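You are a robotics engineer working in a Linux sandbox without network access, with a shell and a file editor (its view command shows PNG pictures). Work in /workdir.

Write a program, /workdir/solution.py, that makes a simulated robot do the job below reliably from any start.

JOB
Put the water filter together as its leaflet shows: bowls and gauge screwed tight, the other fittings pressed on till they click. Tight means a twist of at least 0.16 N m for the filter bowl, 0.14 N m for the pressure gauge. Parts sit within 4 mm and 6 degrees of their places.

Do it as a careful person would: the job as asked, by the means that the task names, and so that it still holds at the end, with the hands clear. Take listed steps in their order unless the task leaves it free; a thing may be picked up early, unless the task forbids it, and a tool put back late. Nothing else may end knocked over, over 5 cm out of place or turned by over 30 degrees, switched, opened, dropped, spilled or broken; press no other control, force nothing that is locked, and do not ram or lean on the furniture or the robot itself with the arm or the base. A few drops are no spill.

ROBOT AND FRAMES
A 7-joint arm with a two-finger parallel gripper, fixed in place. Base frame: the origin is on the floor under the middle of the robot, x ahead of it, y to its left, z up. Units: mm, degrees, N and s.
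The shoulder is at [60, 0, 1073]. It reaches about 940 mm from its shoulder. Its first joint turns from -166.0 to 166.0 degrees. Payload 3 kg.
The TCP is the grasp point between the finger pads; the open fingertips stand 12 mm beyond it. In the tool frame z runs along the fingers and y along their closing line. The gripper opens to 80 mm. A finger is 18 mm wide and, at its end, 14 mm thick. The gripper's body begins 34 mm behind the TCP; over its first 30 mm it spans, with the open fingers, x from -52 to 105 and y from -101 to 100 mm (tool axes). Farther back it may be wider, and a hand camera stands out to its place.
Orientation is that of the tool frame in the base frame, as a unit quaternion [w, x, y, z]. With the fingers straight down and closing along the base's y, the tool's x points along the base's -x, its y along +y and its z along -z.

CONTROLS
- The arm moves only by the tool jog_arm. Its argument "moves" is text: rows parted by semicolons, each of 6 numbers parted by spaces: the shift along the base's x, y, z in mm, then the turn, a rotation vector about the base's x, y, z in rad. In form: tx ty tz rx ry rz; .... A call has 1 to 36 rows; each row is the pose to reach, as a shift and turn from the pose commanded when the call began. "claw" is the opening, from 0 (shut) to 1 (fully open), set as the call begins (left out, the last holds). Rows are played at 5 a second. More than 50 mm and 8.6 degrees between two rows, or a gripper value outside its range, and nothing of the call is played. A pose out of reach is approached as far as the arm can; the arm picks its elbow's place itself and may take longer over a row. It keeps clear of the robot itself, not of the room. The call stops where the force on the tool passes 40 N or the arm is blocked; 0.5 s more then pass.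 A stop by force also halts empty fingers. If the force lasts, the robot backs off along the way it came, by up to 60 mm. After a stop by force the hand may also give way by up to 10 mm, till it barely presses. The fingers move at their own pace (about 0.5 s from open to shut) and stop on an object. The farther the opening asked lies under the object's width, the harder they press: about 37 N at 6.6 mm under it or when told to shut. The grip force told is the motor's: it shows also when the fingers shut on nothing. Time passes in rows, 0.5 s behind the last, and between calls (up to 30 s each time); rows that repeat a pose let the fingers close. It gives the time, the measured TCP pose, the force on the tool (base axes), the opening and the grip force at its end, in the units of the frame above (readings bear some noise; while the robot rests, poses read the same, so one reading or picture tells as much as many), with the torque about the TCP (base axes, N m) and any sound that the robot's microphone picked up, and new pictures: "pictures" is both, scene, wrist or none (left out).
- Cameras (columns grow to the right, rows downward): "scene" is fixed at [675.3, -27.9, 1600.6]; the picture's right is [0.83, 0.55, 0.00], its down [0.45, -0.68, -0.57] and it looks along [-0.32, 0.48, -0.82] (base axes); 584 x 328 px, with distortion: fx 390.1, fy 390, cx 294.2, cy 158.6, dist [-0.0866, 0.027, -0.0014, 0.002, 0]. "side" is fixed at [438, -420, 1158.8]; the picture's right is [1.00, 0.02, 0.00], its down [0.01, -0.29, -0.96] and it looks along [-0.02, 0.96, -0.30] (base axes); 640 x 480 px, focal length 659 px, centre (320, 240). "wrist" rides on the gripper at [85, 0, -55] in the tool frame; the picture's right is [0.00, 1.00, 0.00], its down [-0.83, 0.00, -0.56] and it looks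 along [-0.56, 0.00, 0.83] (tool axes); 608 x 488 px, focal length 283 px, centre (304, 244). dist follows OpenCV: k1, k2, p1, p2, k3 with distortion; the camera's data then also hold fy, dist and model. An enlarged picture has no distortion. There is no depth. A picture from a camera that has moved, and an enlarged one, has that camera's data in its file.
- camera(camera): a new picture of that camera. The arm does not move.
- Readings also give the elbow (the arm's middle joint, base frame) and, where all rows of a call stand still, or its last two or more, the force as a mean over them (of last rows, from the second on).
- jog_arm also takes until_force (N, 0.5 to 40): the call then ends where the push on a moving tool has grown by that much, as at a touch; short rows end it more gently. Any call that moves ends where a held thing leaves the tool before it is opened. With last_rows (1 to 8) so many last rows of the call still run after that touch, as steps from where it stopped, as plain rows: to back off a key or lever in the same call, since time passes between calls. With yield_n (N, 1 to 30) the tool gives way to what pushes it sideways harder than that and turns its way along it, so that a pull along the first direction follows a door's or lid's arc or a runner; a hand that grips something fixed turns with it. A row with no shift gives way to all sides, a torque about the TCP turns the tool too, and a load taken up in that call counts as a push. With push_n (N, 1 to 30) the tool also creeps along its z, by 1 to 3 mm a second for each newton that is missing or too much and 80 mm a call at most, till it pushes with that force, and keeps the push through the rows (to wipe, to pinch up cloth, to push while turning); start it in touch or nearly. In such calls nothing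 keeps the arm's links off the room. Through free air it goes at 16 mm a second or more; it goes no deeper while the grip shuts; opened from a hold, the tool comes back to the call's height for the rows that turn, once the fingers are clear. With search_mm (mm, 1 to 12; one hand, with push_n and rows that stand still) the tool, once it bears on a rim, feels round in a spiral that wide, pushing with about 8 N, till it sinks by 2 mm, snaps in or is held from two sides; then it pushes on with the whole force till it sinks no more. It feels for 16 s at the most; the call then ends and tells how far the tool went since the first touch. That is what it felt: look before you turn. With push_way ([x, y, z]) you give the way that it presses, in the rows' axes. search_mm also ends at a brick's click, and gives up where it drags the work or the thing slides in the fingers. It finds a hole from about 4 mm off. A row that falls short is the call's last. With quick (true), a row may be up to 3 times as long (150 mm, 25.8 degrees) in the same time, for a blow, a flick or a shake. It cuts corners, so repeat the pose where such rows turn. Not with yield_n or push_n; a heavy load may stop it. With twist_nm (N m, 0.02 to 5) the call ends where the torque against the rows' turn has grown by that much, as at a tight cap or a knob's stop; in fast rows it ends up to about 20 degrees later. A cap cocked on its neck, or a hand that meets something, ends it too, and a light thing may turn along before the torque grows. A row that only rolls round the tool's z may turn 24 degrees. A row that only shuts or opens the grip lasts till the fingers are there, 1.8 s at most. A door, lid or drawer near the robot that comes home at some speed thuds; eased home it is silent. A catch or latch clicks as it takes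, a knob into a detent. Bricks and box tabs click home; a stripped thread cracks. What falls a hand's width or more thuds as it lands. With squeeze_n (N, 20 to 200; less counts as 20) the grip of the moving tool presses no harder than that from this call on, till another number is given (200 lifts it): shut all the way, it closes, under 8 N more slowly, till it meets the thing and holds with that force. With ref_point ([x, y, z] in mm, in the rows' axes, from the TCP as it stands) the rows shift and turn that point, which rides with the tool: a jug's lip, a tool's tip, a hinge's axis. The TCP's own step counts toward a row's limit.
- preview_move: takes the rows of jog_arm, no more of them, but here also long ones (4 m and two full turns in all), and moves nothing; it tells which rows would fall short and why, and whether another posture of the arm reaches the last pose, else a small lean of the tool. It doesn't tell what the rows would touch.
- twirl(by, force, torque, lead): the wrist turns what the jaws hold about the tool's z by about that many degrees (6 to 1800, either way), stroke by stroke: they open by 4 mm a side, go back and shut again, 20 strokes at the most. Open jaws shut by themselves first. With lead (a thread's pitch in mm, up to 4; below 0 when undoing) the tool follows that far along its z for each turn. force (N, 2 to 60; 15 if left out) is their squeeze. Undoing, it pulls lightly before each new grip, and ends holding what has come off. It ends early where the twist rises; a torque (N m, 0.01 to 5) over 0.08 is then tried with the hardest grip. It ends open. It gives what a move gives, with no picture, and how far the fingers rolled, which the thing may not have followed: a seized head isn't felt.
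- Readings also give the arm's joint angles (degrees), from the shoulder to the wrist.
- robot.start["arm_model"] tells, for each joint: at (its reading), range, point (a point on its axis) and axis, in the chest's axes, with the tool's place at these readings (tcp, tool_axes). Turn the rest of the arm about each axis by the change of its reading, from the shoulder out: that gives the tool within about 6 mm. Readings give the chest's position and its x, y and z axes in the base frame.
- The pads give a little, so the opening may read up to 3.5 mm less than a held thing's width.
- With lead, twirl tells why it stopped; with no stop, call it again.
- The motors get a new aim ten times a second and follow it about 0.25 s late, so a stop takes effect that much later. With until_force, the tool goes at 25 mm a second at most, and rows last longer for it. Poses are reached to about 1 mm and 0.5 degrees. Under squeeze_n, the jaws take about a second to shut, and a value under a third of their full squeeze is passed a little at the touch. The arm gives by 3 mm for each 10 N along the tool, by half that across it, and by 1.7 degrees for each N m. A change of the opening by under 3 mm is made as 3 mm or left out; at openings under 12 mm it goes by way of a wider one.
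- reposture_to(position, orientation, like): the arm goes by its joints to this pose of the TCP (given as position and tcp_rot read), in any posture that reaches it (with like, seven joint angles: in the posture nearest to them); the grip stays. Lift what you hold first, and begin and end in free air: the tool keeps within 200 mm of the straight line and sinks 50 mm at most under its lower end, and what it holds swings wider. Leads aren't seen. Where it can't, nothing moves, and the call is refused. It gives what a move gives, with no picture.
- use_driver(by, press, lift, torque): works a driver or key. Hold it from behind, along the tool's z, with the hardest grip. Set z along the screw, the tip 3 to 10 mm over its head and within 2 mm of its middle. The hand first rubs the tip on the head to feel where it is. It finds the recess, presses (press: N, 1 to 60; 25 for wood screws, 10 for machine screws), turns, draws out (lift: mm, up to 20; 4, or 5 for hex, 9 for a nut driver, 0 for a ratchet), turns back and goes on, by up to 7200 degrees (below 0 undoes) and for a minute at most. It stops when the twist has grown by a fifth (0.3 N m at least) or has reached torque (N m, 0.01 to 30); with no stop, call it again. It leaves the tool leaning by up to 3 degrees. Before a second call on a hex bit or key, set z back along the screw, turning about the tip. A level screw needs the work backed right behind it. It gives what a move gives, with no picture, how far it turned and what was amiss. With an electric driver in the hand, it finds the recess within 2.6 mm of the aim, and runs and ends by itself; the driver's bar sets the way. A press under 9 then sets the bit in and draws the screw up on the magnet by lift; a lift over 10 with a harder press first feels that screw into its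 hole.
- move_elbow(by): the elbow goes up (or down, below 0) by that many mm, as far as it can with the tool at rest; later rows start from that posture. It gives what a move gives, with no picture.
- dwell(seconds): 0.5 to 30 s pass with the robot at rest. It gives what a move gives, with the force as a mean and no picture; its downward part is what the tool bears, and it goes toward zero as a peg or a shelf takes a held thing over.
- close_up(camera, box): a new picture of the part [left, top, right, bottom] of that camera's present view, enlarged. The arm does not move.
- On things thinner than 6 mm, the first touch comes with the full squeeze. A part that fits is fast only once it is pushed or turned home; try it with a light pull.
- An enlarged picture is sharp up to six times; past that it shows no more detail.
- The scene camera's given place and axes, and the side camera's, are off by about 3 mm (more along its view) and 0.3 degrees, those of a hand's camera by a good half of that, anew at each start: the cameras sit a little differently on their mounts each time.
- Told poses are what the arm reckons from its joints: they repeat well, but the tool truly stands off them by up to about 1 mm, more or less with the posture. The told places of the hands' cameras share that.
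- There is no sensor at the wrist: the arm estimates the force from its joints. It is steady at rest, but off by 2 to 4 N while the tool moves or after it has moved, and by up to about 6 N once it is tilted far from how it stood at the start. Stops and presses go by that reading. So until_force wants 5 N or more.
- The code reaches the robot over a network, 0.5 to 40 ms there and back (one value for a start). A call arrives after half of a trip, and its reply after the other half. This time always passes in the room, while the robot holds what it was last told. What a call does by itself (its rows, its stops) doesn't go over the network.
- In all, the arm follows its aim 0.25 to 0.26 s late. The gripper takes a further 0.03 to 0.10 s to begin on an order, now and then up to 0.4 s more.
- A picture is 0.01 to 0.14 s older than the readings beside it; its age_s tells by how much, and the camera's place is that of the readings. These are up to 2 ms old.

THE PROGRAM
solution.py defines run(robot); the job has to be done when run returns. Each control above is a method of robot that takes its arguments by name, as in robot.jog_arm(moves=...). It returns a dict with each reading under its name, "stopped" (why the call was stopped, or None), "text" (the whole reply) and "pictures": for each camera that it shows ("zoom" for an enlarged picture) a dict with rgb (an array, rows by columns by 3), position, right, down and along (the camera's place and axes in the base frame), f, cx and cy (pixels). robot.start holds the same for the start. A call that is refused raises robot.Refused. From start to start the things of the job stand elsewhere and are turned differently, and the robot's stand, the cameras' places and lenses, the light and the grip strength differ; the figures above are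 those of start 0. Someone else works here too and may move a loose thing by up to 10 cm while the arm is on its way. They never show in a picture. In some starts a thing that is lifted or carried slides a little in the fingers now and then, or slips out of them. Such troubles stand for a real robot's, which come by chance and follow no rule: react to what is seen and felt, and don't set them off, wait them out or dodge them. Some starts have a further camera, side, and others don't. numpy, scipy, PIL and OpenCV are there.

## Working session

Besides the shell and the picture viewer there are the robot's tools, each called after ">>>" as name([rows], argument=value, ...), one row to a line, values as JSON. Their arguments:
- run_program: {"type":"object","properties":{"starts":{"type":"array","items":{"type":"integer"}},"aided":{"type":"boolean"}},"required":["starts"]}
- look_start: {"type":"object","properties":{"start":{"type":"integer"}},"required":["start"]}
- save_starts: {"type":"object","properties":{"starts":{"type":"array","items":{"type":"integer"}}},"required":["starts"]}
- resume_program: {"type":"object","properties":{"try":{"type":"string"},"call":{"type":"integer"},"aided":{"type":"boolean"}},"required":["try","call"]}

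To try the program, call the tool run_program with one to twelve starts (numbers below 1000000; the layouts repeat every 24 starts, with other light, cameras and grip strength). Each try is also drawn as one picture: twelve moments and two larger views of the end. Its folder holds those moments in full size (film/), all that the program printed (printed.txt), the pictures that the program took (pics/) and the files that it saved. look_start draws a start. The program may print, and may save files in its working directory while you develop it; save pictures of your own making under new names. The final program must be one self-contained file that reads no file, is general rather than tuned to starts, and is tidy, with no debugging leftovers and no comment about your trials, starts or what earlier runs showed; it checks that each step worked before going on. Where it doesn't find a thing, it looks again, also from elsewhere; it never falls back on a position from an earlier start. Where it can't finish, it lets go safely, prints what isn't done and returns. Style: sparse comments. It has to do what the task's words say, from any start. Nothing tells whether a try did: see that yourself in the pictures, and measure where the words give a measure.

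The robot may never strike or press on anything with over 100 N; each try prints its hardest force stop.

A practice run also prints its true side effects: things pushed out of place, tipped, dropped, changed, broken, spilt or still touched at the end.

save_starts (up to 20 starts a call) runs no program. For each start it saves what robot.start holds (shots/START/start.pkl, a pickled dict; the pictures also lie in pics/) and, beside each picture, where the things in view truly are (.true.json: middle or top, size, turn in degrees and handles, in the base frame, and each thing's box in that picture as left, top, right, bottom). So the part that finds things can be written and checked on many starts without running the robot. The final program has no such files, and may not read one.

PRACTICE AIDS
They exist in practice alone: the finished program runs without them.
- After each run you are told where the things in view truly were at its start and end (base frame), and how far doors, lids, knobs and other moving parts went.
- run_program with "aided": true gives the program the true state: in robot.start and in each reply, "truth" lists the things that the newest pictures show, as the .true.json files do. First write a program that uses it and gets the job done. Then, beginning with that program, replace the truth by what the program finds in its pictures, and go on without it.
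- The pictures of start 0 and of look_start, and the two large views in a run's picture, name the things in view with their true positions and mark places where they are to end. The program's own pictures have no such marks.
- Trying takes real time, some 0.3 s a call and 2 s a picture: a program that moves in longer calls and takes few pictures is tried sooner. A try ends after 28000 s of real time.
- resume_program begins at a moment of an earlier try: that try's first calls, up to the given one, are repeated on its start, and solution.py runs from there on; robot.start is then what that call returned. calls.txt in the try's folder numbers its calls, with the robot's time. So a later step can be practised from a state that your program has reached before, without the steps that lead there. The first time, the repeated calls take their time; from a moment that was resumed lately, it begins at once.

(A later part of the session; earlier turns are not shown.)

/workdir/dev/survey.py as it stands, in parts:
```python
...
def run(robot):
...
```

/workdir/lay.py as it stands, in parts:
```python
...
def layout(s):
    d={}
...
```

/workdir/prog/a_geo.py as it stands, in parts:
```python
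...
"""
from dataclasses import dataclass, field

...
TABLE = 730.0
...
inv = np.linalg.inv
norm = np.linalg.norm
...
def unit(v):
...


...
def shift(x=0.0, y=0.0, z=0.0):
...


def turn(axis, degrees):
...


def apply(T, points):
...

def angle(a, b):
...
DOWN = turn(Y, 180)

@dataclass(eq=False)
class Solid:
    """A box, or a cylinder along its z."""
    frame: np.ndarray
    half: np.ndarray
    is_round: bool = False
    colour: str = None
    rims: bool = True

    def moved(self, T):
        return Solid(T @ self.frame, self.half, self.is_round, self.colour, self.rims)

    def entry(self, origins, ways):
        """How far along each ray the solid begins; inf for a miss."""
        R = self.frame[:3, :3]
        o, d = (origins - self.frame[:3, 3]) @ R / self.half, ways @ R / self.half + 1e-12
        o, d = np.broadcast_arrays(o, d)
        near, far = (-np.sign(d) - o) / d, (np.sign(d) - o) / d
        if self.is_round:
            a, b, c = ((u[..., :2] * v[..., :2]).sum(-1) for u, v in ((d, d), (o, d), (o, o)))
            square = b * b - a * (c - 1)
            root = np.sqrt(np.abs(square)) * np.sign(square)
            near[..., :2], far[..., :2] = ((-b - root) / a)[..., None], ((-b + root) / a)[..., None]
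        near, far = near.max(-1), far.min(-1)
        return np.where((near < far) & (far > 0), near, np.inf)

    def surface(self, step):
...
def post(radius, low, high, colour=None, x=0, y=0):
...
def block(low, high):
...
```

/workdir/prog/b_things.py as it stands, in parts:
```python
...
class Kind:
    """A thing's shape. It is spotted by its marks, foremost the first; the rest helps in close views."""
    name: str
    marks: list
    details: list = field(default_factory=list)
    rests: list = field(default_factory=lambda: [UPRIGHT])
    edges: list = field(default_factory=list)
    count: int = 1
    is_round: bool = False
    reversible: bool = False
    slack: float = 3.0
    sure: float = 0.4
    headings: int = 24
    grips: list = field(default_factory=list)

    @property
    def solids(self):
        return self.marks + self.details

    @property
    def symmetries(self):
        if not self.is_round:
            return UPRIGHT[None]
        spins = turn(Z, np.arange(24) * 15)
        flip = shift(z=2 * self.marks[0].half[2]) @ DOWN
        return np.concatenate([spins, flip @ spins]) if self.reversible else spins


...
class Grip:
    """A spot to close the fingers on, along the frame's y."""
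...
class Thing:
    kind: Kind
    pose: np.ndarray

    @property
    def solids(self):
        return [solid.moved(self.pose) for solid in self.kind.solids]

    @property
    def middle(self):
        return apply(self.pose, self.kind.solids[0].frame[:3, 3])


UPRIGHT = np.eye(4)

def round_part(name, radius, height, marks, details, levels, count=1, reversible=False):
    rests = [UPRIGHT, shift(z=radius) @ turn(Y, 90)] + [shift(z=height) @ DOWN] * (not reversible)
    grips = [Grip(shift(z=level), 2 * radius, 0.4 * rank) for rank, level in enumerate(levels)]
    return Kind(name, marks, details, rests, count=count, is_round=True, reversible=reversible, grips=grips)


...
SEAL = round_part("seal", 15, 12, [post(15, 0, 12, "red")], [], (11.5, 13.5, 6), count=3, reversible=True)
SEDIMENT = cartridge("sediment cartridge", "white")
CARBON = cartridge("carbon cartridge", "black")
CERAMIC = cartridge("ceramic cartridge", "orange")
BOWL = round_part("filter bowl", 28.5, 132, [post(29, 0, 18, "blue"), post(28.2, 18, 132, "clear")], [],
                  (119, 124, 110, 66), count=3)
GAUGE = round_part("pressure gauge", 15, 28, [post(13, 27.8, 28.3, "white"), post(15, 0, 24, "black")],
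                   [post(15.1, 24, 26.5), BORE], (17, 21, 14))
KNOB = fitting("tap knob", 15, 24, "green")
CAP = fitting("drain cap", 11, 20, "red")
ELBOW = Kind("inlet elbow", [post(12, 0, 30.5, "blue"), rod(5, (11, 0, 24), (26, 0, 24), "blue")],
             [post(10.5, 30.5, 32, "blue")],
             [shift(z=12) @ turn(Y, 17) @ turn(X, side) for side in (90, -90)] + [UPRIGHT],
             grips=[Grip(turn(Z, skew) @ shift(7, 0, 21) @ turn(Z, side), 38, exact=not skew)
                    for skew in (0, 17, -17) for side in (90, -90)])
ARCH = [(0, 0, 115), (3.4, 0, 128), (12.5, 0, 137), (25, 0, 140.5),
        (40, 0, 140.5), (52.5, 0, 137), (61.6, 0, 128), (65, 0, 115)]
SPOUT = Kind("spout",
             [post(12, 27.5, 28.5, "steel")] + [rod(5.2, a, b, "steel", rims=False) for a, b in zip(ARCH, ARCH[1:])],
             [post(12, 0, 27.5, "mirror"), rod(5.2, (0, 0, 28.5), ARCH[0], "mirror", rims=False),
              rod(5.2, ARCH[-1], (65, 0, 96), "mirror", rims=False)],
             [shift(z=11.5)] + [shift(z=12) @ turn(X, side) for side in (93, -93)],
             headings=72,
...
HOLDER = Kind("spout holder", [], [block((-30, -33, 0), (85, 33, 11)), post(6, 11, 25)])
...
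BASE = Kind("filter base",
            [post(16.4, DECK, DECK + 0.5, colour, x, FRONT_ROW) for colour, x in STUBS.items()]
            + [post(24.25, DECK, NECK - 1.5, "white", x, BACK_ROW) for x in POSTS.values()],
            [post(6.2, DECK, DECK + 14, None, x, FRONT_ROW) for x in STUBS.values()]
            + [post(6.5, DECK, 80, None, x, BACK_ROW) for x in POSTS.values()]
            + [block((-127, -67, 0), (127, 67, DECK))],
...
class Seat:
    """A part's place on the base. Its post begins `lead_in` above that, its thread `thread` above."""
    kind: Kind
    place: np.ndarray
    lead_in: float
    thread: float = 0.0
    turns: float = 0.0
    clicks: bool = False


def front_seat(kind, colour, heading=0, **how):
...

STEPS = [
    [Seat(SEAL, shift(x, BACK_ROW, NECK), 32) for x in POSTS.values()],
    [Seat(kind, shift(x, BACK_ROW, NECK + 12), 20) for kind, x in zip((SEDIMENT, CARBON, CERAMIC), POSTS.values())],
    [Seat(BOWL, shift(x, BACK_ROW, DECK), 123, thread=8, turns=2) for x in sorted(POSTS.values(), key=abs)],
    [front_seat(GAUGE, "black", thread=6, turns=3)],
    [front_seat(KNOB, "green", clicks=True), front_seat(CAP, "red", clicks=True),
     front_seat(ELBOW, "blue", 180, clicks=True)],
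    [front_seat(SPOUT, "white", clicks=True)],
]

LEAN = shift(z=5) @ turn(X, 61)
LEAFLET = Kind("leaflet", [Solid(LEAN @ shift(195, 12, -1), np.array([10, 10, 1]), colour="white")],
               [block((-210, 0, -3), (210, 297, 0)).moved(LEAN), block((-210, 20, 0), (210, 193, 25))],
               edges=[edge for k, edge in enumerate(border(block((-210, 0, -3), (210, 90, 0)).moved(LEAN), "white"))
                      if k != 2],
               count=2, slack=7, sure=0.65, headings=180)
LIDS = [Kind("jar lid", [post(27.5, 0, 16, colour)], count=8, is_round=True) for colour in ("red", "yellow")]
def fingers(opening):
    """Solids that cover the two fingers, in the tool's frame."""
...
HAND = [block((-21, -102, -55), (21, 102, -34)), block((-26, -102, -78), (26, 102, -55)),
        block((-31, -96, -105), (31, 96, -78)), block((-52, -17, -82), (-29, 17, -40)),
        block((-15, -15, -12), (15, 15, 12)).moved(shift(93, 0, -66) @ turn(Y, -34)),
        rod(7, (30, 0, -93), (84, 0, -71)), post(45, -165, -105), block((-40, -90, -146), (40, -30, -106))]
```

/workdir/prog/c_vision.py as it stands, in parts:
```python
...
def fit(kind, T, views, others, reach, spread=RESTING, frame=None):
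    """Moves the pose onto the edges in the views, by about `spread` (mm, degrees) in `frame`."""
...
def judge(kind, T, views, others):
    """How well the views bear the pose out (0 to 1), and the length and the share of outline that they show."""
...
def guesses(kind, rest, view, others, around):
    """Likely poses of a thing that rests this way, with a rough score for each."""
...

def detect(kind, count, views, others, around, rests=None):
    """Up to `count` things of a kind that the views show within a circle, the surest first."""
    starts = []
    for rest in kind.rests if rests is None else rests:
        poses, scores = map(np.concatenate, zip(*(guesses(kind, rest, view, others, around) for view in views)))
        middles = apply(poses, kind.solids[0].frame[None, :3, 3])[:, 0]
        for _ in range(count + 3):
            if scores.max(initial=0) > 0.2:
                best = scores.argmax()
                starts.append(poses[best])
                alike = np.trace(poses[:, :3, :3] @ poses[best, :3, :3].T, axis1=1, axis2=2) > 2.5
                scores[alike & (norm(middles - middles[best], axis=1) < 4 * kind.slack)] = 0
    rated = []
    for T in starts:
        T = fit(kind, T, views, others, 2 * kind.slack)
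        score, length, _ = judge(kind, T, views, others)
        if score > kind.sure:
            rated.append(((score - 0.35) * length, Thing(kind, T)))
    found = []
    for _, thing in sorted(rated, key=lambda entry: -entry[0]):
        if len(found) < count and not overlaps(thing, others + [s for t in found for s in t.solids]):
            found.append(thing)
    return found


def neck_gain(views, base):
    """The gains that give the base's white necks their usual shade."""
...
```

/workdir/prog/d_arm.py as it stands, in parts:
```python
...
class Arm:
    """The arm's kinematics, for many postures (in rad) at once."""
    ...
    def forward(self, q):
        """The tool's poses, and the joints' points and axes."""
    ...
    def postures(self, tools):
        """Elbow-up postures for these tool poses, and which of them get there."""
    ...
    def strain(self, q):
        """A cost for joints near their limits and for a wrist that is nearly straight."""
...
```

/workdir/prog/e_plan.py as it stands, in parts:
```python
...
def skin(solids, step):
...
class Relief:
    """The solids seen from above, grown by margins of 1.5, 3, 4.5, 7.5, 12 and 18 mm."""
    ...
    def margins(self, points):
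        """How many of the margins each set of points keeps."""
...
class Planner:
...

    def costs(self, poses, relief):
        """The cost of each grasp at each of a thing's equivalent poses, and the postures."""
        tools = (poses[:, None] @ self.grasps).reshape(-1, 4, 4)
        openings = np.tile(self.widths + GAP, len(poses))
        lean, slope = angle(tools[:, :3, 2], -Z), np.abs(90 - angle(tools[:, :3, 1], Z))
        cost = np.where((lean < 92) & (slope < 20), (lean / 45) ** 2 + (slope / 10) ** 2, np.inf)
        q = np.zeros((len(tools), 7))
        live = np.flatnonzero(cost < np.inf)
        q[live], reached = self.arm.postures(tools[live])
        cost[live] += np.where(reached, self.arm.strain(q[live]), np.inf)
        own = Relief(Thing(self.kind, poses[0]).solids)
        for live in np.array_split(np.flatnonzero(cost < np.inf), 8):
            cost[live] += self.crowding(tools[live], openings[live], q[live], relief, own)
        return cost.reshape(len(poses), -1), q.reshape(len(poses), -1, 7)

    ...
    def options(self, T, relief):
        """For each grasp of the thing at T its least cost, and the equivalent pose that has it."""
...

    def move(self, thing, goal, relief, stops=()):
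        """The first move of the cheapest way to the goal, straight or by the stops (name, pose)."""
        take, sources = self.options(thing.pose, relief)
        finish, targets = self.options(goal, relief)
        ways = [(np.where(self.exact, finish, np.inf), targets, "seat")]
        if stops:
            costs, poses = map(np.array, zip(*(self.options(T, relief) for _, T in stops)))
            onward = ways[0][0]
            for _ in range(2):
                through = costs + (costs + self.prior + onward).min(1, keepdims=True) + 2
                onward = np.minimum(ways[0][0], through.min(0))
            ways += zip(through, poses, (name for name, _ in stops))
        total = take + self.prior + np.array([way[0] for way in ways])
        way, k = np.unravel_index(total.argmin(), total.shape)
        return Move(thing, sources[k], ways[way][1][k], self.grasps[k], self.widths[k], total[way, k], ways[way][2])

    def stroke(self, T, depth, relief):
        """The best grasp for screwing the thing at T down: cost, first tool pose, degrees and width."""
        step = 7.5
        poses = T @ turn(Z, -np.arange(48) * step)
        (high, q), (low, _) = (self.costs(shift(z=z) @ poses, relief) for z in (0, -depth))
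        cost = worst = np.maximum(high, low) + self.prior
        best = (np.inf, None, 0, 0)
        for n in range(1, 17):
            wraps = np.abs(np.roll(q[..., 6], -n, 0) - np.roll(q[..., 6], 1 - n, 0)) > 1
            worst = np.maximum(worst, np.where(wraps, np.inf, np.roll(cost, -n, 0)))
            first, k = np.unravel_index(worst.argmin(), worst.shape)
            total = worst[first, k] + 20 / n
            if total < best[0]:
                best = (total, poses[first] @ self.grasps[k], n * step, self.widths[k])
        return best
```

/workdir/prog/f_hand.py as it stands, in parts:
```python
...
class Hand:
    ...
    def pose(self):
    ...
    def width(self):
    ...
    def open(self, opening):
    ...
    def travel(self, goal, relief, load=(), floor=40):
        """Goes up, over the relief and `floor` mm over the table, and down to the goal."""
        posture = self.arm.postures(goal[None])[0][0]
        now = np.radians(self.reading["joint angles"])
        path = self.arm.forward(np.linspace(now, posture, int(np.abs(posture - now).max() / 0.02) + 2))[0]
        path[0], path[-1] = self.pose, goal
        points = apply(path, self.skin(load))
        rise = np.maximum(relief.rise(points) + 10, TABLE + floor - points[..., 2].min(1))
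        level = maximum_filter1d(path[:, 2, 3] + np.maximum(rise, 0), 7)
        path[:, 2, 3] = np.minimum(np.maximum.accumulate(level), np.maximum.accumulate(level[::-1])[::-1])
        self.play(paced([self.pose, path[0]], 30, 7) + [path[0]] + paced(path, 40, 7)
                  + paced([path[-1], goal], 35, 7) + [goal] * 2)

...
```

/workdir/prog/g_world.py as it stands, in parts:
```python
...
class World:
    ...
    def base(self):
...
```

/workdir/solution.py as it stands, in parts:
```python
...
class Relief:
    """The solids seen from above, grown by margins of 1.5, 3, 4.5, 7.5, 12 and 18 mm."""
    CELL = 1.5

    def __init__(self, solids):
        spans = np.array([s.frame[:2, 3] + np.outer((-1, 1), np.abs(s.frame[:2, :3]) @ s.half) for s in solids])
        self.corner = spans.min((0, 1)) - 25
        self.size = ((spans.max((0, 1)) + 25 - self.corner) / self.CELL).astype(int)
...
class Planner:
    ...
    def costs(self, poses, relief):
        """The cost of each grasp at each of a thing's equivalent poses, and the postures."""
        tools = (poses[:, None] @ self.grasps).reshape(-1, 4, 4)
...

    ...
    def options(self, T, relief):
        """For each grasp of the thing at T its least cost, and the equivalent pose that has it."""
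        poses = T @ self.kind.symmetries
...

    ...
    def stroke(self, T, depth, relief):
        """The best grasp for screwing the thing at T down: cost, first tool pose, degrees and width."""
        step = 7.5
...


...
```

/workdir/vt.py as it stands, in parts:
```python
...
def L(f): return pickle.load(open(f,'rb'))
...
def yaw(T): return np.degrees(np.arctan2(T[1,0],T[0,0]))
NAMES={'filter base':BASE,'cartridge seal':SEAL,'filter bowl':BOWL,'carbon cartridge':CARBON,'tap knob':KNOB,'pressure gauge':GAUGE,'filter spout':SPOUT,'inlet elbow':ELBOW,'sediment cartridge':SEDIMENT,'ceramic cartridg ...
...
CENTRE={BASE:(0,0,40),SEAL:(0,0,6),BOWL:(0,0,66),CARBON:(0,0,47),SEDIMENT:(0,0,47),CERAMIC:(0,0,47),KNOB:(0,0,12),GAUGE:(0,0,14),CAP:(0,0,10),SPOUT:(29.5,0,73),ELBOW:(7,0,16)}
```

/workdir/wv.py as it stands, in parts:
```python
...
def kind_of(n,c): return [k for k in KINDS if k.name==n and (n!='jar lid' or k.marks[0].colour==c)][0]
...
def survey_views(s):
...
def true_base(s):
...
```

View /workdir/tmp/w.png

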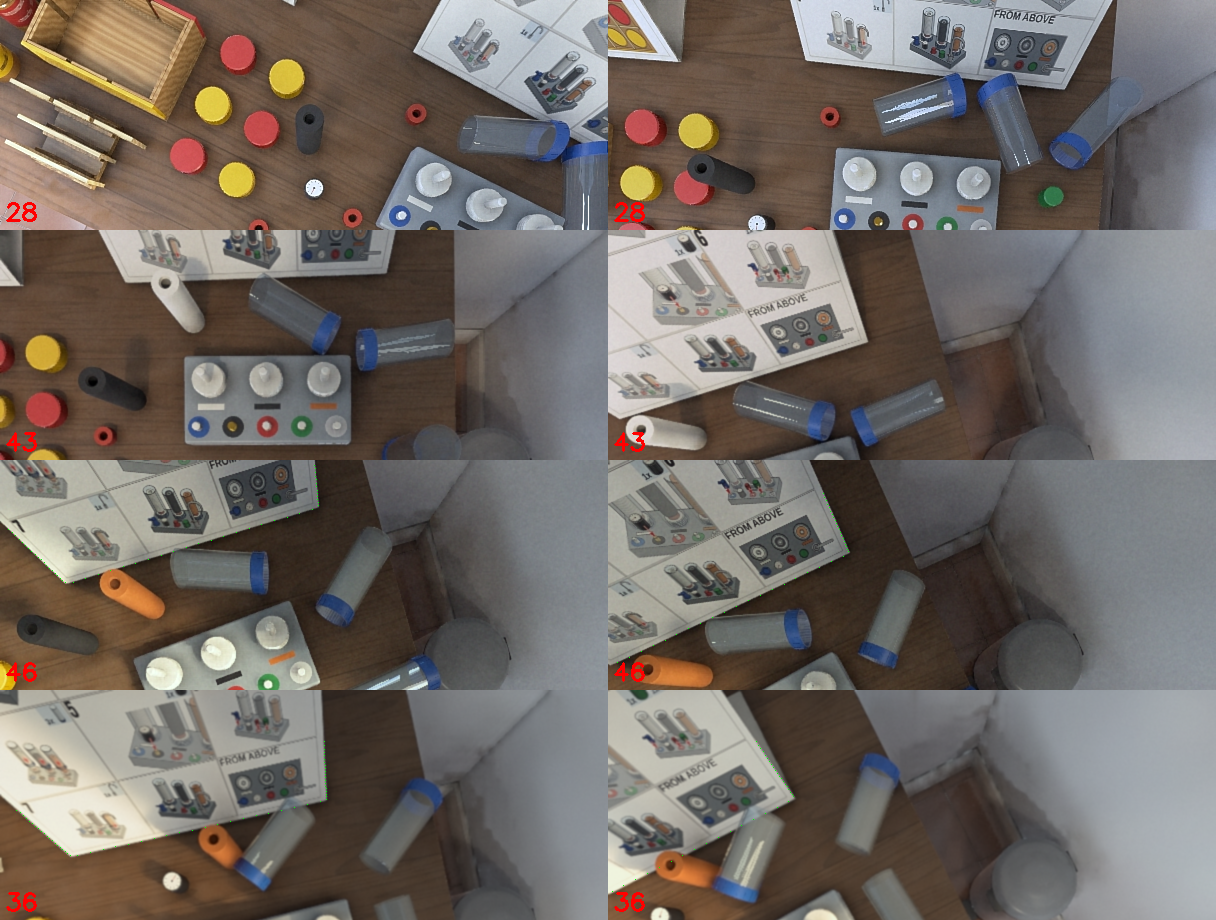

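```bash
cd /workdir; export OMP_NUM_THREADS=1; cat > t9.py <<'EOF'
exec(open('/workdir/wv.py').read().split("if __name__")[0])
for s in (28,43):
    vs=survey_views(s); base=Thing(BASE,true_base(s)); g=neck_gain(vs,base)
    for v in vs: v.rgb*=np.float32(g)
    for i,v in enumerate(vs):
        poses,scores=guesses(LEAFLET,UPRIGHT,v,base.solids,(base.pose[:2,3],900)); o=[]
        for k in range(4):
            b=scores.argmax(); T=poses[b]; sc=scores[b]; scores[norm(poses[:,:3,3]-T[:3,3],axis=1)<40]=0
            F=fit(LEAFLET,T,vs,base.solids,14); j=judge(LEAFLET,F,vs,base.solids); r=inv(base.pose)@F
            o.append(f'{sc:.2f}->{j[0]:.2f}/{j[1]:.0f} ({r[0,3]:.0f},{r[1,3]:.0f},{yaw(r):.0f})')
        print(s,i,*o,sep='  ')
EOF
python3 t9.py
```

```text
28  0  1.00->0.81/525 (-105,-516,-153)  1.00->0.70/615 (-54,-490,-153)  0.99->0.04/16 (-137,-537,27)  0.98->0.00/0 (-184,-559,27)
28  1  1.00->0.00/11 (41,-446,2)  1.00->0.00/0 (-28,-458,3)  1.00->0.00/20 (104,-439,1)  1.00->0.85/1459 (15,202,-2)
28  2  1.00->0.33/1258 (76,-367,165)  1.00->0.85/1459 (15,202,-2)  1.00->0.35/1185 (110,-376,165)  1.00->0.39/1034 (175,-394,165)
43  0  1.00->0.42/1061 (18,-494,179)  1.00->0.41/1039 (-28,-494,179)  1.00->0.44/976 (73,-495,179)  0.99->0.50/770 (147,-496,179)
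43  1  1.00->0.46/981 (-110,-506,-159)  1.00->0.19/68 (14,-542,44)  0.99->0.11/397 (-17,210,-178)  0.98->0.30/1365 (20,-455,-159)
43  2  1.00->0.04/964 (135,-397,-19)  1.00->0.27/1647 (27,-362,164)  1.00->0.26/1691 (95,-381,164)  0.99->0.31/1301 (201,-410,164)
43  3  1.00->0.04/9 (86,-508,0)  1.00->0.02/4 (37,-521,4)  0.99->0.00/0 (-22,-508,1)  0.99->0.93/1923 (-16,201,1)
```

```bash
cd /workdir; export OMP_NUM_THREADS=1
python3 - <<'EOF'
p='prog/a_geo.py'; s=open(p).read()
s=s.replace("from dataclasses import dataclass, field","from dataclasses import dataclass, field, replace")
open(p,'w').write(s)

p='prog/b_things.py'; s=open(p).read()
s=s.replace('''    kind: Kind
    pose: np.ndarray

''','''    kind: Kind
    pose: np.ndarray
    seat: "Seat" = None

''')
s=s.replace('''        return apply(self.pose, self.kind.solids[0].frame[:3, 3])''','''        return apply(self.pose, self.kind.middle)''')
s=s.replace('''    @property
    def symmetries(self):''','''    @property
    def middle(self):
        spans = [apply(solid.frame, [-solid.half, solid.half]) for solid in self.solids]
        return (np.min(spans, (0, 1)) + np.max(spans, (0, 1))) / 2

    @property
    def symmetries(self):''')
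s=s.replace("flip = shift(z=2 * self.marks[0].half[2]) @ DOWN","flip = shift(*2 * self.middle) @ DOWN")
s=s.replace('''    turns: float = 0.0
    clicks: bool = False
''','''    turns: float = 0.0
    clicks: bool = False
    turned: float = 0.0
''')
s=s.replace('''STEPS = [''','''STEPS = [''')
s=s.replace('''    [front_seat(SPOUT, "white", clicks=True)],
]
''','''    [front_seat(SPOUT, "white", clicks=True)],
]
SEATS = [seat for step in STEPS for seat in step]
PARTS = [CERAMIC, SEDIMENT, CARBON, BOWL, SEAL, KNOB, CAP, ELBOW, GAUGE, SPOUT]
''')
s=s.replace("    clicks: bool = False\n    turned: float = 0.0\n","    clicks: bool = False\n")
s=s.replace('''def round_part(name, radius, height, marks, details, levels, count=1, reversible=False):
    rests = [UPRIGHT, shift(z=radius) @ turn(Y, 90)] + [shift(z=height) @ DOWN] * (not reversible)
    grips = [Grip(shift(z=level), 2 * radius, 0.4 * rank) for rank, level in enumerate(levels)]''','''def round_part(name, radius, height, marks, details, levels, count=1, reversible=False):
    rests = [UPRIGHT, shift(z=radius) @ turn(Y, 90)] + [shift(z=height) @ DOWN] * (not reversible)
    grips = [Grip(shift(z=level), 2 * radius, 0.4 * rank) for rank, level in enumerate(levels)]''')
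s=s.replace('(119, 124, 110, 66), count=3','(119, 124, 105, 66, 30, 10), count=3')
s=s.replace('''             grips=[Grip(turn(Z, skew) @ shift(7, 0, 21) @ turn(Z, side), 38, exact=not skew)
                    for skew in (0, 17, -17) for side in (90, -90)])''','''             grips=[Grip(turn(Z, skew) @ shift(7, 0, 21) @ turn(Z, side), 38, exact=not skew)
                    for skew in (0, 17, -17) for side in (90, -90)]
             + [Grip(shift(z=16) @ turn(X, side) @ turn(Z, flip), 32, 0.5, exact=False)
                for side in (90, -90) for flip in (0, 180)])''')
open(p,'w').write(s)

p='prog/c_vision.py'; s=open(p).read()
s=s.replace("def detect(kind, count, views, others, around, rests=None):","def detect(kind, count, views, others, around):")
s=s.replace("for rest in kind.rests if rests is None else rests:","for rest in kind.rests:")
s=s.replace("middles = apply(poses, kind.solids[0].frame[None, :3, 3])[:, 0]","middles = apply(poses, kind.middle[None])[:, 0]")
open(p,'w').write(s)

p='prog/e_plan.py'; s=open(p).read()
a=s.index('@dataclass(eq=False)\nclass Move'); b=s.index('    def costs(')
s=s[:a]+'''@dataclass(eq=False)
class Move:
    """A thing is taken at `source` and left at `target`; `grasp` is the tool's pose in its frame."""
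    thing: Thing
    seat: Seat
    goal: str
    source: np.ndarray
    target: np.ndarray
    grasp: np.ndarray
    grip: Grip
    cost: float


class Planner:
    """Chooses how to take and place the things of one kind, coming from above."""

    def __init__(self, arm, kind, held=None):
        self.arm, self.kind, self.held = arm, kind, held
        choices = [(grip, grip.frame @ turn(Y, tilt) @ DOWN @ shift(z=-back), grip.cost + 0.5 * (back > 3))
                   for grip in kind.grips for tilt in np.arange(-12, 13) * 7.5 for back in (3, 7)]
        if held:
            choices.append((held.grip, held.grasp, 0))
        self.grips, self.grasps, self.prior = map(np.array, zip(*choices))
        self.widths = np.array([grip.width for grip in self.grips])

'''+s[b:]
a=s.index('    def move('); b=s.index('    def stroke(')
s=s[:a]+'''    def move(self, thing, seat, goal, relief, stops=(), straight=True):
        """The first move of the cheapest way to the goal, straight or by some of the stops (name, pose)."""
        take, sources = self.options(thing.pose, relief)
        if self.held:
            take = np.r_[take[:-1] + np.inf, 0]
        finish, targets = self.options(goal, relief)
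        finish += (angle((targets @ self.grasps)[:, :3, 2], -Z) / 35) ** 2
        finish[[not grip.exact for grip in self.grips]] = np.inf
        ways = [(finish if straight else finish + np.inf, targets, "seat")]
        if stops:
            costs, poses = map(np.array, zip(*(self.options(T, relief) for _, T in stops)))
            onward = finish
            for _ in range(2):
                through = costs + np.minimum(30, (costs + self.prior + onward).min(1, keepdims=True)) + 2
                onward = np.minimum(finish, through.min(0))
            ways += zip(through, poses, (name for name, _ in stops))
        total = take + self.prior + np.array([way[0] for way in ways])
        way, k = np.unravel_index(total.argmin(), total.shape)
        return Move(thing, seat, ways[way][2], sources[k], ways[way][1][k], self.grasps[k], self.grips[k],
                    total[way, k])

    def ease(self, T, relief):
        """The cost of the best grasp of the thing at T."""
        return (self.options(T, relief)[0] + self.prior).min()

'''+s[b:]
open(p,'w').write(s)
EOF
cat > prog/g_world.py <<'EOF'
# ---------------------------------------------------------------- what stands where

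def assembly(seats):
    """The base's shape with these seats filled."""
    return replace(BASE, details=BASE.details + [s.moved(seat.place) for seat in seats for s in seat.kind.solids])


class World:
    """The things as last seen, and the seats that are done."""

    def __init__(self, arm):
        self.arm, self.things, self.done = arm, [], []
        self.base = self.ground = None

    def of(self, *kinds):
        return [thing for thing in self.things if thing.kind in kinds]

    def wanted(self, kind):
        return kind.count - len(self.of(kind)) - sum(seat.kind is kind for seat in self.done)

    def solids(self, but=()):
        return [solid for thing in self.things if thing not in but for solid in thing.solids]

    def relief(self, but=(), more=()):
        return Relief([block((0, 0, 0), (1, 1, 1)), *self.solids(but), *more])

    def start_of(self, seat):
        return self.base.pose @ seat.place @ shift(z=seat.thread)

    def finish(self, thing):
        self.things.remove(thing)
        self.done.append(thing.seat)
        self.base.kind = assembly(self.done)

    def search(self, kind, views, around):
        if self.wanted(kind) > 0:
            found = detect(kind, self.wanted(kind), views, self.solids(self.of(HOLDER) * (kind is SPOUT)), around)
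            self.things += found
            if kind is SPOUT and found and found[0].pose[2, 2] > 0.9:
                self.things = [thing for thing in self.things if thing.kind is not HOLDER]
                self.things.append(Thing(HOLDER, found[0].pose @ inv(SPOUT.rests[0])))

    def free_spots(self, thing):
        """A few spots on the table with room around them, in easy reach."""
        low, high = self.ground.min((0, 1)), self.ground.max((0, 1))
        spots = np.mgrid[low[0]:high[0]:15, low[1]:high[1]:15].reshape(2, -1).T
        spots = spots[[cv2.pointPolygonTest(self.ground, tuple(spot), True) > 10 for spot in spots]]
        points = np.concatenate([s.surface(15) for s in self.solids([thing, self.base])
                                 + Thing(assembly(SEATS), self.base.pose).solids])
        tall = np.clip((points[:, 2] - TABLE - 30) * 0.4, 0, 30)
        room = np.array([(norm(points[:, :2] - spot, axis=1) - tall).min() for spot in spots])
        merit = np.minimum(room, 80) - 0.25 * np.maximum(0, np.abs(norm(spots - self.arm.shoulder[:2], axis=1) - 600) - 70)
        chosen = []
        for _ in range(3):
            chosen.append(spots[merit.argmax()])
            merit[norm(spots - chosen[-1], axis=1) < 90] = -np.inf
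        return chosen

    def stops(self, thing, seat, relief):
        """Poses in which a thing may be left on its way: on the table, or loosely on its stub."""
        kind = thing.kind
        rests = kind.rests[1:] if kind is SPOUT else [rest for rest in kind.rests if rest[2, 2] > -0.9]
        stops = [("table", shift(*spot, TABLE) @ turn(Z, way) @ shift(*-apply(rest, kind.middle)[:2]) @ rest)
                 for spot in self.free_spots(thing) for rest in rests
                 for way in range(0, 1 if kind.is_round and rest[2, 2] > 0.9 else 360, 30)]
        if not kind.is_round and self.is_due(seat):
            stops += [("stub", self.start_of(seat) @ shift(z=2) @ turn(Z, way)) for way in range(0, 360, 15)]
        points = skin(kind.solids, 8)
        return [(name, T) for name, T in stops
                if relief.margins(apply(shift(z=24 * (name == "stub")) @ T, points)) > 3]

    def open_seats(self):
        """The seats of the leaflet's present step that may be filled next."""
        step = next(([seat for seat in step if seat not in self.done] for step in STEPS
                     if not set(step) <= set(self.done)), [])
        return [seat for seat in step if seat.kind.count == 1 or seat is step[0]]

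    def is_due(self, seat):
        return seat in self.open_seats()

    def route(self, thing, seat, straight=True, held=None):
        planner, relief = Planner(self.arm, thing.kind, held), self.relief([thing])
        move = planner.move(thing, seat, self.start_of(seat), relief, straight=straight)
        if move.cost > 5 and (held or planner.ease(thing.pose, relief) < np.inf):
            move = planner.move(thing, seat, self.start_of(seat), relief, self.stops(thing, seat, relief), straight)
        return move

    def set_aside(self, thing):
        seat = next(seat for seat in SEATS if seat.kind is thing.kind and seat not in self.done)
        return self.route(thing, seat, straight=False)

    def unblock(self, things):
        """A move that takes a part out of the way of one of these, if there is any."""
        moves = []
        for thing in things:
            planner = Planner(self.arm, thing.kind)
            near = [other for other in self.of(*PARTS) if other is not thing and norm(other.middle - thing.middle) < 250]
            if planner.ease(thing.pose, self.relief([thing, *near])) < np.inf:
                moves += [(min(planner.ease(thing.pose, self.relief([thing, other])), 20)
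                           + norm(other.middle - thing.middle) / 100, other) for other in near]
        for _, other in sorted(moves, key=lambda entry: entry[0]):
            move = self.set_aside(other)
            if move.cost < np.inf:
                return move
        return None

    def shut_in_by(self, move):
        """The loose parts that would be hard to take once this move's seat is filled."""
        loose = self.of(*PARTS)
        now, then = self.relief(loose), self.relief(loose, Thing(move.thing.kind, move.target).solids)
        for thing in loose:
            if thing is not move.thing and norm(thing.middle[:2] - move.target[:2, 3]) < 330:
                planner = Planner(self.arm, thing.kind)
                cost = planner.ease(thing.pose, then)
                if cost > 4 and cost > planner.ease(thing.pose, now) + 1:
                    yield thing

    def next_move(self):
        due = [(thing, seat) for seat in self.open_seats() for thing in self.of(seat.kind)]
        moves = []
        for thing, seat in sorted(due, key=lambda pair: -pair[0].pose[2, 2]):
            moves.append(self.route(thing, seat))
            if moves[-1].cost < 1.5:
                break
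        move = min(moves, key=lambda move: move.cost)
        if move.cost == np.inf:
            return self.unblock([thing for thing, _ in due])
        if move.goal == "seat" and move.thing.kind.middle[2] > 40:
            for thing in self.shut_in_by(move):
                early = self.set_aside(thing)
                early = early if early.cost < np.inf else self.unblock([thing])
                if early:
                    return early
        return move
EOF
cat > t7.py <<'EOF'
exec(open('/workdir/wv.py').read().split("if __name__")[0])
import os; os.makedirs('tmp/worlds',exist_ok=True)
for s in map(int,sys.argv[1:]):
    vs=survey_views(s); ts=layout(s%24); w=World(None); t0=time.time(); out=[]
    w.search(BASE,vs[:1] if s>35 else vs,(np.zeros(2),1100)); w.base=w.things[0]; w.base.pose=fit(BASE,w.base.pose,vs,[],5)
    g=neck_gain(vs,w.base)
    for v in vs: v.rgb*=np.float32(g)
    c=w.base.pose[:2,3]
    for k in [BASE,LEAFLET,*LIDS,*PARTS]:
        w.search(k,vs,(c+450*unit(c-[60,0]),700) if k is LEAFLET else (c,520)); f=w.of(k)
        sc=[judge(k,t.pose,vs,w.solids([t]+w.of(HOLDER)))[0] for t in f]
        if k in CENTRE:
            tt=[x for x in ts if NAMES.get(x['name']) is k]
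            e=[min([norm(apply(t.pose,CENTRE[k])-x['centre'])+(50 if abs(angle(t.pose[:3,2],Z)-x['tilt'])>30 else 0) for x in tt]+[99]) for t in f]
            if min(sc+[1])<0.55 or max(e+[0])>5 or len(f)<k.count: out.append(k.name[:3]+k.name[-2:]+' '+','.join(f'{a:.2f}'[1:]+(f'!{x:.0f}' if x>5 else '') for a,x in zip(sc,e))+('MISS' if len(f)<k.count else ''))
        elif k is LEAFLET: out.append('L'+str([(round(float(a),2),*(inv(w.base.pose)@t.pose)[:2,3].round().astype(int).tolist()) for a,t in zip(sc,f)]))
        elif len(f)!=3: out.append(f'lids{len(f)}')
    pickle.dump([(t.kind.name,(t.kind.solids[0].colour),t.pose) for t in w.things],open(f'tmp/worlds/{s%24}.pkl','wb'))
    print(s,f'{time.time()-t0:.0f}s',' '.join(out),flush=True)
EOF
(python3 t7.py $(seq 24 35) > tmp/p1.txt 2>&1 &  python3 t7.py $(seq 36 47) > tmp/p2.txt 2>&1; wait); cat tmp/p1.txt tmp/p2.txt
```

```text
Still running in the background as job /tmp/bash_jobs.1000/c043a527fd00 (pid 3459).
```

```bash
cd /workdir; cat /tmp/bash_jobs.1000/c043a527fd00/rc 2>/dev/null; pgrep -af t7.py; cat tmp/p1.txt tmp/p2.txt
```

```text
0
24 46s L[(0.98, 4, 196), (0.89, -610, 193)]
25 45s L[(0.88, 11, 227)]
26 49s L[(0.99, 3, -144), (0.86, 594, -291)] prege .54
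27 44s L[(0.92, 13, 207)] filwl .90,.75,.46
28 46s L[(0.86, 15, 203)]
29 46s L[(0.97, 4, 206), (0.87, -609, 192)] prege .55
30 44s L[(0.96, -14, 180), (0.94, -609, 193)]
31 42s L[(0.96, 35, 178), (0.98, -610, 194)]
32 42s L[(0.98, -55, 208), (0.98, -609, 193)]
33 43s L[(0.99, 19, 221)]
34 44s L[(0.99, 212, 9), (0.97, 232, 619)]
35 44s L[(0.97, -89, 204)]
36 59s L[(0.78, -72, 235)]
37 59s L[(0.91, -11, 152), (0.98, -619, 114)]
38 59s L[(0.9, -47, 203), (0.9, -653, 142)]
39 57s L[(0.95, 137, -129), (0.98, 650, 44)]
40 61s L[(0.99, 0, 197)]
41 53s L[(0.97, 61, 202), (0.98, -609, 192)]
42 49s L[(0.9, 19, 205), (0.91, -609, 192)] carge .51 filwl .60,.60,.50
43 55s L[(0.93, -20, 201)]
44 55s L[(0.89, 11, 199)] filwl .87,.65,.67!5
45 55s L[(0.92, -25, 194)]
46 54s L[(0.7, 14, 210), (0.8, -589, 257)]
47 53s L[(0.99, -163, 77)]
```

```bash
cd /workdir; export OMP_NUM_THREADS=1
cat > ps.py <<'EOF'
exec(open('/workdir/wv.py').read().split("if __name__")[0])
arm=Arm(L('shots/0/start.pkl'))
def world_of(s):
    w=World(arm); w.things=[Thing(kind_of(n,c),T) for n,c,T in L(f'tmp/worlds/{s}.pkl')]; w.base=w.of(BASE)[0]
    w.ground=cv2.convexHull(np.float32([t.pose[:2,3] if t.kind is LEAFLET else t.middle[:2] for t in w.things]))
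    return w
def lean(T): return int(angle(-T[:3,2],Z))
SH={SEAL:'s',SEDIMENT:'W',CARBON:'K',CERAMIC:'O',BOWL:'B',GAUGE:'G',KNOB:'kn',CAP:'cap',ELBOW:'E',SPOUT:'sp'}
def simulate(w,stop=None):
    out=[]
    for it in range(40):
        if not w.open_seats(): return ' '.join(out)+f' OK{it}'
        m=w.next_move()
        if m is None: return ' '.join(out)+' STUCK '+str([s.kind.name for s in w.open_seats()])
        o=SH.get(m.thing.kind,'BASE')+{'seat':'','table':'>t','stub':'>p'}[m.goal]
        if m.cost>3 or m.goal!='seat': o+=f'{m.cost:.0f}({lean(m.source@m.grasp)},{lean(m.target@m.grasp)})'
        m.thing.pose=m.target; m.thing.seat=m.seat if m.goal!='table' else None
        if m.goal=='seat':
            if m.seat.turns:
                r=Planner(arm,m.thing.kind).stroke(m.thing.pose,m.seat.thread,w.relief([m.thing]))
                if r[0]>3: o+=f'/{r[0]:.0f}:{r[2]:.0f}'
            w.finish(m.thing)
        out.append(o)
    return ' '.join(out)+' LOOP'
if __name__=='__main__':
  for s in map(int,sys.argv[1:]):
    t0=time.time(); o=simulate(world_of(s)); print(s,f'{time.time()-t0:.0f}s',o,flush=True)
EOF
(timeout 560 python3 ps.py $(seq 0 5) > tmp/p1.txt 2>&1 &  timeout 560 python3 ps.py $(seq 6 11) > tmp/p2.txt 2>&1; wait); cat tmp/p1.txt tmp/p2.txt
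```

```text
0 103s s s s O K W B>t6(7,7) B3(52,37) B>t6(14,75) B B>t9(14,0) B3(52,37) G/5:52 kn cap4(22,22) E>t32(0,0) E>p11(22,67) E>t6(15,15) E sp OK20
1 200s s s s W K O B B>t7(0,0) B4(52,37) B>t7(0,0) B4(45,44) G/6:38 kn cap>t8(7,7) cap6(30,29) E>t33(2,2) E>t32(0,0) E>t32(0,0) E>t32(0,0) E>t32(0,0) E>t32(0,0) E>t32(0,0) E>t32(0,0) E>t32(0,0) E>t32(0,0) E>t32(0,0) E>t32(0,0) E>t32(0,0) E>t32(0,0) E>t32(0,0) E>t32(0,0) E>t32(0,0) E>t32(0,0) E>t32(0,0) E>t32(0,0) E>t32(0,0) E>t32(0,0) E>t32(0,0) E>t32(0,0) E>t32(0,0) LOOP
2 217s s s s K O W B4(52,37) B>t5(7,82) B B>t7(0,0) B4(52,37) G/8:45 kn cap11(22,22) E>t32(0,0) E>t32(0,0) E>t32(0,0) E>t32(0,0) E>t32(0,0) E>t32(0,0) E>t32(0,0) E>t32(0,0) E>t32(0,0) E>t32(0,0) E>t32(0,0) E>t32(0,0) E>t32(0,0) E>t32(0,0) E>t32(0,0) E>t32(0,0) E>t32(0,0) E>t32(0,0) E>t32(0,0) E>t32(0,0) E>t32(0,0) E>t32(0,0) E>t32(0,0) E>t32(0,0) E>t32(0,0) E>t32(0,0) LOOP
6 128s s s s O K W B>t5(0,0) B3(52,37) B>t6(0,0) B4(52,37) B>t7(0,0) B3(52,37) G/6:30 kn cap5(22,22) E>p14(7,82) E>t7(15,15) E3(22,22) sp OK19
7 96s s s s kn>t3(15,15) O K W B4(52,37) B4(52,37) B>t8(15,0) B3(52,37) G/5:52 kn cap7(29,30) E>t33(2,2) E>p11(22,67) E>t6(15,15) E sp OK19
8 107s s s s4(0,0) W O B>t11(16,7) K B4(45,44) B>t5(29,60) B B>t5(15,75) B G/7:45 kn cap4(22,22) E>t33(0,0) E>p12(22,67) E>t6(15,15) E3(30,30) sp OK20
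9 125s s s s6(15,14) O W K B>t6(14,75) B B>t7(0,0) B4(52,37) B>t8(26,67) B G/7:45 kn cap>t8(22,22) cap4(22,22) E>p12(15,75) E>t7(22,22) E4(22,22) sp OK20
```

```bash
cd /workdir; export OMP_NUM_THREADS=1
cat > prog/e_plan.py <<'EOF'
# ---------------------------------------------------------------- planning

def skin(solids, step):
    points = np.concatenate([solid.surface(step) for solid in solids])
    for solid in solids:
        depth = solid.half * ([0.7, 0.7, 1] if solid.is_round else 1) - np.abs(apply(inv(solid.frame), points))
        points = points[depth.min(1) < 1]
    return points[np.unique(np.round(points / step * 2), axis=0, return_index=True)[1]]


FINGER_SKIN = skin(fingers(2), 7)
HAND_SKIN = np.concatenate([skin(HAND, 14), skin([post(55, -260, -165)], 28)])
LINK_SKIN = 70 * unit(np.array([(x, y, z) for x in (-1, 0, 1) for y in (-1, 0, 1) for z in (-1, 0)], float))
GAP = 10
TILTS = np.arange(-12, 13) * 7.5


def finger_skin(opening):
    return FINGER_SKIN + np.sign(FINGER_SKIN) * Y * (np.asarray(opening)[..., None, None] / 2 - 1)


def cloud(poses, points):
    """Points under each of the poses, as x, y and z of shape (poses, points)."""
    poses = np.float32(poses)
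    return np.moveaxis(poses[:, :3, :3] @ np.float32(points).swapaxes(-1, -2) + poses[:, :3, 3:], 1, 0)


class Relief:
    """The solids seen from above, grown by margins of 1.5, 3, 4.5, 7.5, 12 and 18 mm."""
    CELL = 1.5

    def __init__(self, solids):
        spans = np.array([s.frame[:2, 3] + np.outer((-1, 1), np.abs(s.frame[:2, :3]) @ s.half) for s in solids])
        self.corner = np.float32(spans.min((0, 1)) - 25)
        self.size = ((spans.max((0, 1)) + 25 - self.corner) / self.CELL).astype(int).tolist()
        top = np.zeros(self.size, np.float32)
        for solid, ((i, j), (k, m)) in zip(solids, ((spans - self.corner) / self.CELL).astype(int)):
            spots = self.corner + (np.moveaxis(np.mgrid[i:k + 1, j:m + 1], 0, -1) + 0.5) * self.CELL
            heights = 2000 - solid.entry(np.insert(spots, 2, 2000, -1), -Z)
            top[i:k + 1, j:m + 1] = np.maximum(top[i:k + 1, j:m + 1], heights)
        self.layers = []
        for cells in (1, 1, 1, 2, 3, 4):
            disc = np.uint8(np.hypot(*np.ogrid[-cells:cells + 1, -cells:cells + 1]) < cells + 0.3)
            top = cv2.dilate(top, disc) + 0.6 * cells * self.CELL
            self.layers.append(top)

    def cells(self, points):
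        i, j = (np.clip((points[k] - self.corner[k]) / self.CELL, 0, self.size[k] - 1).astype(np.int32) for k in (0, 1))
        return i * self.size[1] + j

    def margins(self, points):
        """How many of the margins each row of a cloud keeps."""
        cells, kept = self.cells(points), np.full(len(points[2]), len(self.layers))
        close = points[2] <= self.layers[-1].take(cells)
        rows, cells, heights = close.nonzero()[0], cells[close], points[2][close]
        for count, layer in reversed(list(enumerate(self.layers))):
            kept[rows[heights <= layer.take(cells)]] = count
        return kept

    def rise(self, points):
        """How far each row of a cloud has to rise to keep the widest margin."""
        return (np.maximum(self.layers[-1].take(self.cells(points)), TABLE) - points[2]).max(-1)


@dataclass(eq=False)
class Move:
    """A thing is taken at `source` and left at `target`; `grasp` is the tool's pose in its frame."""
    thing: Thing
    seat: Seat
    goal: str
    source: np.ndarray
    target: np.ndarray
    grasp: np.ndarray
    grip: Grip
    cost: float


class Planner:
    """Chooses how to take and place the things of one kind, coming from above."""

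    def __init__(self, arm, kind, held=None):
        self.arm, self.kind, self.held = arm, kind, held
        series = [(grip, grip.frame @ turn(Y, TILTS) @ DOWN @ shift(z=-back), grip.cost + 0.5 * (back > 3))
                  for grip in kind.grips for back in ((3, 7) if grip.width < 45 else (3,))]
        if held:
            series.append((held.grip, held.grasp @ turn(Y, TILTS), 0))
        choices = [(grip, grasp, cost) for grip, grasps, cost in series for grasp in grasps]
        self.grips, self.grasps, self.prior = map(np.array, zip(*choices))
        self.widths = np.array([grip.width for grip in self.grips])

    def costs(self, poses, relief, among=True):
        """The cost of each grasp at each of a thing's equivalent poses, and the postures."""
        tools = poses[:, None] @ self.grasps
        lean, slope = angle(tools[..., :3, 2], -Z), np.abs(90 - angle(tools[..., :3, 1], Z))
        live = np.nonzero((lean < 92) & (slope < 20) & among)
        cost, q = np.full(lean.shape, np.inf), np.zeros(lean.shape + (7,))
        q[live], reached = self.arm.postures(tools[live])
        own = Relief(Thing(self.kind, poses[0]).solids)
        for batch in np.array_split(np.transpose(live)[reached], reached.sum() // 200 + 1):
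            batch = tuple(batch.T)
            cost[batch] = self.arm.strain(q[batch]) + self.crowding(
                tools[batch], self.widths[batch[1]] + GAP, q[batch], relief, own)
        return cost + (lean / 45) ** 2 + (slope / 10) ** 2, q

    def crowding(self, tools, openings, q, relief, own):
        tips, body = cloud(tools, finger_skin(openings)), cloud(tools, HAND_SKIN)
        joints = self.arm.forward(q)[1]
        links = np.concatenate([joints[:, 4:5] + share * (joints[:, 3:4] - joints[:, 4:5]) + LINK_SKIN
                                for share in (0, 0.2, 0.4)], 1)
        cost = (np.array([np.inf, 6, 2, 0.7, 0.2, 0, 0])[relief.margins(tips)]
                + np.array([np.inf, np.inf, np.inf, 3, 1, 0.3, 0])[relief.margins(body)]
                + np.array([np.inf, np.inf, 2, 0.5, 0, 0, 0])[own.margins(body)]
                + np.interp(body[2].min(1) - TABLE, (4, 15), (2, 0), left=np.inf))
        free = (own.margins(tips) > 0) & (tips[2].min(1) > TABLE + 1.5) & (relief.rise(links.transpose(2, 0, 1)) < 0)
        return np.where(free, cost, np.inf)

    def options(self, T, relief, among=True):
        """For each grasp of the thing at T its least cost, and the equivalent pose that has it."""
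        poses = T @ self.kind.symmetries
        cost = self.costs(poses, relief, among)[0]
        return cost.min(0), poses[cost.argmin(0)]

    def ease(self, T, relief):
        """The cost of the best grasp of the thing at T."""
        cost = (self.options(T, relief, self.prior < 0.1)[0] + self.prior).min()
        return cost if cost < 2 else (self.options(T, relief)[0] + self.prior).min()

    def askew(self, cost, poses):
        """The options when a squat thing may also be left leaning a little, to right itself."""
        index = np.arange(len(cost))
        steps = np.arange(-2, 3)[:, None]
        other = index + steps * (np.abs(index % len(TILTS) + steps - len(TILTS) // 2) <= len(TILTS) // 2)
        total = cost[other] + 0.5 * np.abs(steps)
        other = other[total.argmin(0), index]
        return total.min(0), poses[other] @ self.grasps[other] @ inv(self.grasps)

    def move(self, thing, seat, goal, relief, stops=(), straight=True):
        """The first move of the cheapest way to the goal, straight or by some of the stops (name, pose)."""
        if self.held:
            take, sources = np.full(len(self.grasps), np.inf), np.broadcast_to(thing.pose, self.grasps.shape)
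            take[-len(TILTS) // 2] = 0
        else:
            take, sources = self.options(thing.pose, relief)
        exact = np.array([grip.exact for grip in self.grips])
        finish, targets = self.options(goal, relief, exact & (bool(stops) | (take < np.inf)))
        finish += (angle((targets @ self.grasps)[:, :3, 2], -Z) / 35) ** 2
        ways = [(finish if straight else finish + np.inf, targets, "seat")]
        if stops:
            leave = [self.options(T, relief) for _, T in stops]
            arrive = [self.askew(*option) if name == "table" and self.kind.is_squat else option
                      for (name, _), option in zip(stops, leave)]
            leave_cost, arrive_cost = (np.array([cost for cost, _ in side]) for side in (leave, arrive))
            onward = finish if straight else np.minimum(finish, 20)
            for _ in range(3):
                through = arrive_cost + (leave_cost + self.prior + onward).min(1, keepdims=True) + 2
                onward = np.minimum(onward, through.min(0))
            ways += zip(through, (poses for _, poses in arrive), (name for name, _ in stops))
        total = take + self.prior + np.array([way[0] for way in ways])
        way, k = np.unravel_index(total.argmin(), total.shape)
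        return Move(thing, seat, ways[way][2], sources[k], ways[way][1][k], self.grasps[k], self.grips[k],
                    total[way, k])

    def stroke(self, T, depth, relief):
        """The best grasp for screwing the thing at T down: cost, first tool pose, degrees and width."""
        step = 7.5
        poses = T @ turn(Z, -np.arange(48) * step)
        steep = angle(self.grasps[:, :3, 2], -Z) < 50
        (high, q), (low, _) = (self.costs(shift(z=z) @ poses, relief, steep) for z in (0, -depth))
        cost = worst = np.maximum(high, low) + self.prior
        best = (np.inf, None, 0, 0)
        for n in range(1, 17):
            wraps = np.abs(np.roll(q[..., 6], -n, 0) - np.roll(q[..., 6], 1 - n, 0)) > 1
            worst = np.maximum(worst, np.where(wraps, np.inf, np.roll(cost, -n, 0)))
            first, k = np.unravel_index(worst.argmin(), worst.shape)
            total = worst[first, k] + 20 / n
            if total < best[0]:
                best = (total, poses[first] @ self.grasps[k], n * step, self.widths[k])
        return best
EOF
python3 - <<'EOF'
p='prog/b_things.py'; s=open(p).read()
s=s.replace('''    @property
    def middle(self):
        spans''','''    @cached_property
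    def middle(self):
        spans''')
s=s.replace('''    @property
    def symmetries(self):''','''    @property
    def is_squat(self):
        return self.middle[2] < 20

    @cached_property
    def symmetries(self):''')
open(p,'w').write(s)
p='prog/a_geo.py'; s=open(p).read()
s=s.replace("from dataclasses import dataclass, field, replace\n","from dataclasses import dataclass, field, replace\nfrom functools import cached_property\n")
open(p,'w').write(s)
p='prog/g_world.py'; s=open(p).read()
s=s.replace("if relief.margins(apply(shift(z=24 * (name == \"stub\")) @ T, points)) > 3]","if relief.margins(cloud(shift(z=[24 * (name == \"stub\")]) @ T, points))[0] > 3]")
s=s.replace("if not kind.is_round and self.is_due(seat):","if kind is SPOUT and seat in self.open_seats():")
s=s.replace('''    def is_due(self, seat):
        return seat in self.open_seats()

''','')
s=s.replace("move.thing.kind.middle[2] > 40","not move.thing.kind.is_squat")
s=s.replace("for _ in range(3):\n            chosen","for _ in range(2):\n            chosen")
open(p,'w').write(s)
p='prog/f_hand.py'; s=open(p).read()
s=s.replace("points = apply(path, self.skin(load))","points = cloud(path, self.skin(load))").replace("points[..., 2].min(1)","points[2].min(1)")
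open(p,'w').write(s)
EOF
python3 -c "
exec(open('/workdir/ps.py').read().split('if __name__')[0]); print(len(FINGER_SKIN),len(HAND_SKIN))
import cProfile,pstats
cProfile.run('print(simulate(world_of(1)))','tmp/prof'); pstats.Stats('tmp/prof').sort_stats('cumtime').print_stats(16)" | cut -c1-150 | grep -v '^$'
```

```text
Traceback (most recent call last):
  File "<string>", line 2, in <module>
    exec(open('/workdir/ps.py').read().split('if __name__')[0]); print(len(FINGER_SKIN),len(HAND_SKIN))
    ~~~~^^^^^^^^^^^^^^^^^^^^^^^^^^^^^^^^^^^^^^^^^^^^^^^^^^^^^^^
  File "<string>", line 1
    exec(open('/workdir/wv.py').read().split("
                                             ^
SyntaxError: unterminated string literal (detected at line 1)
```

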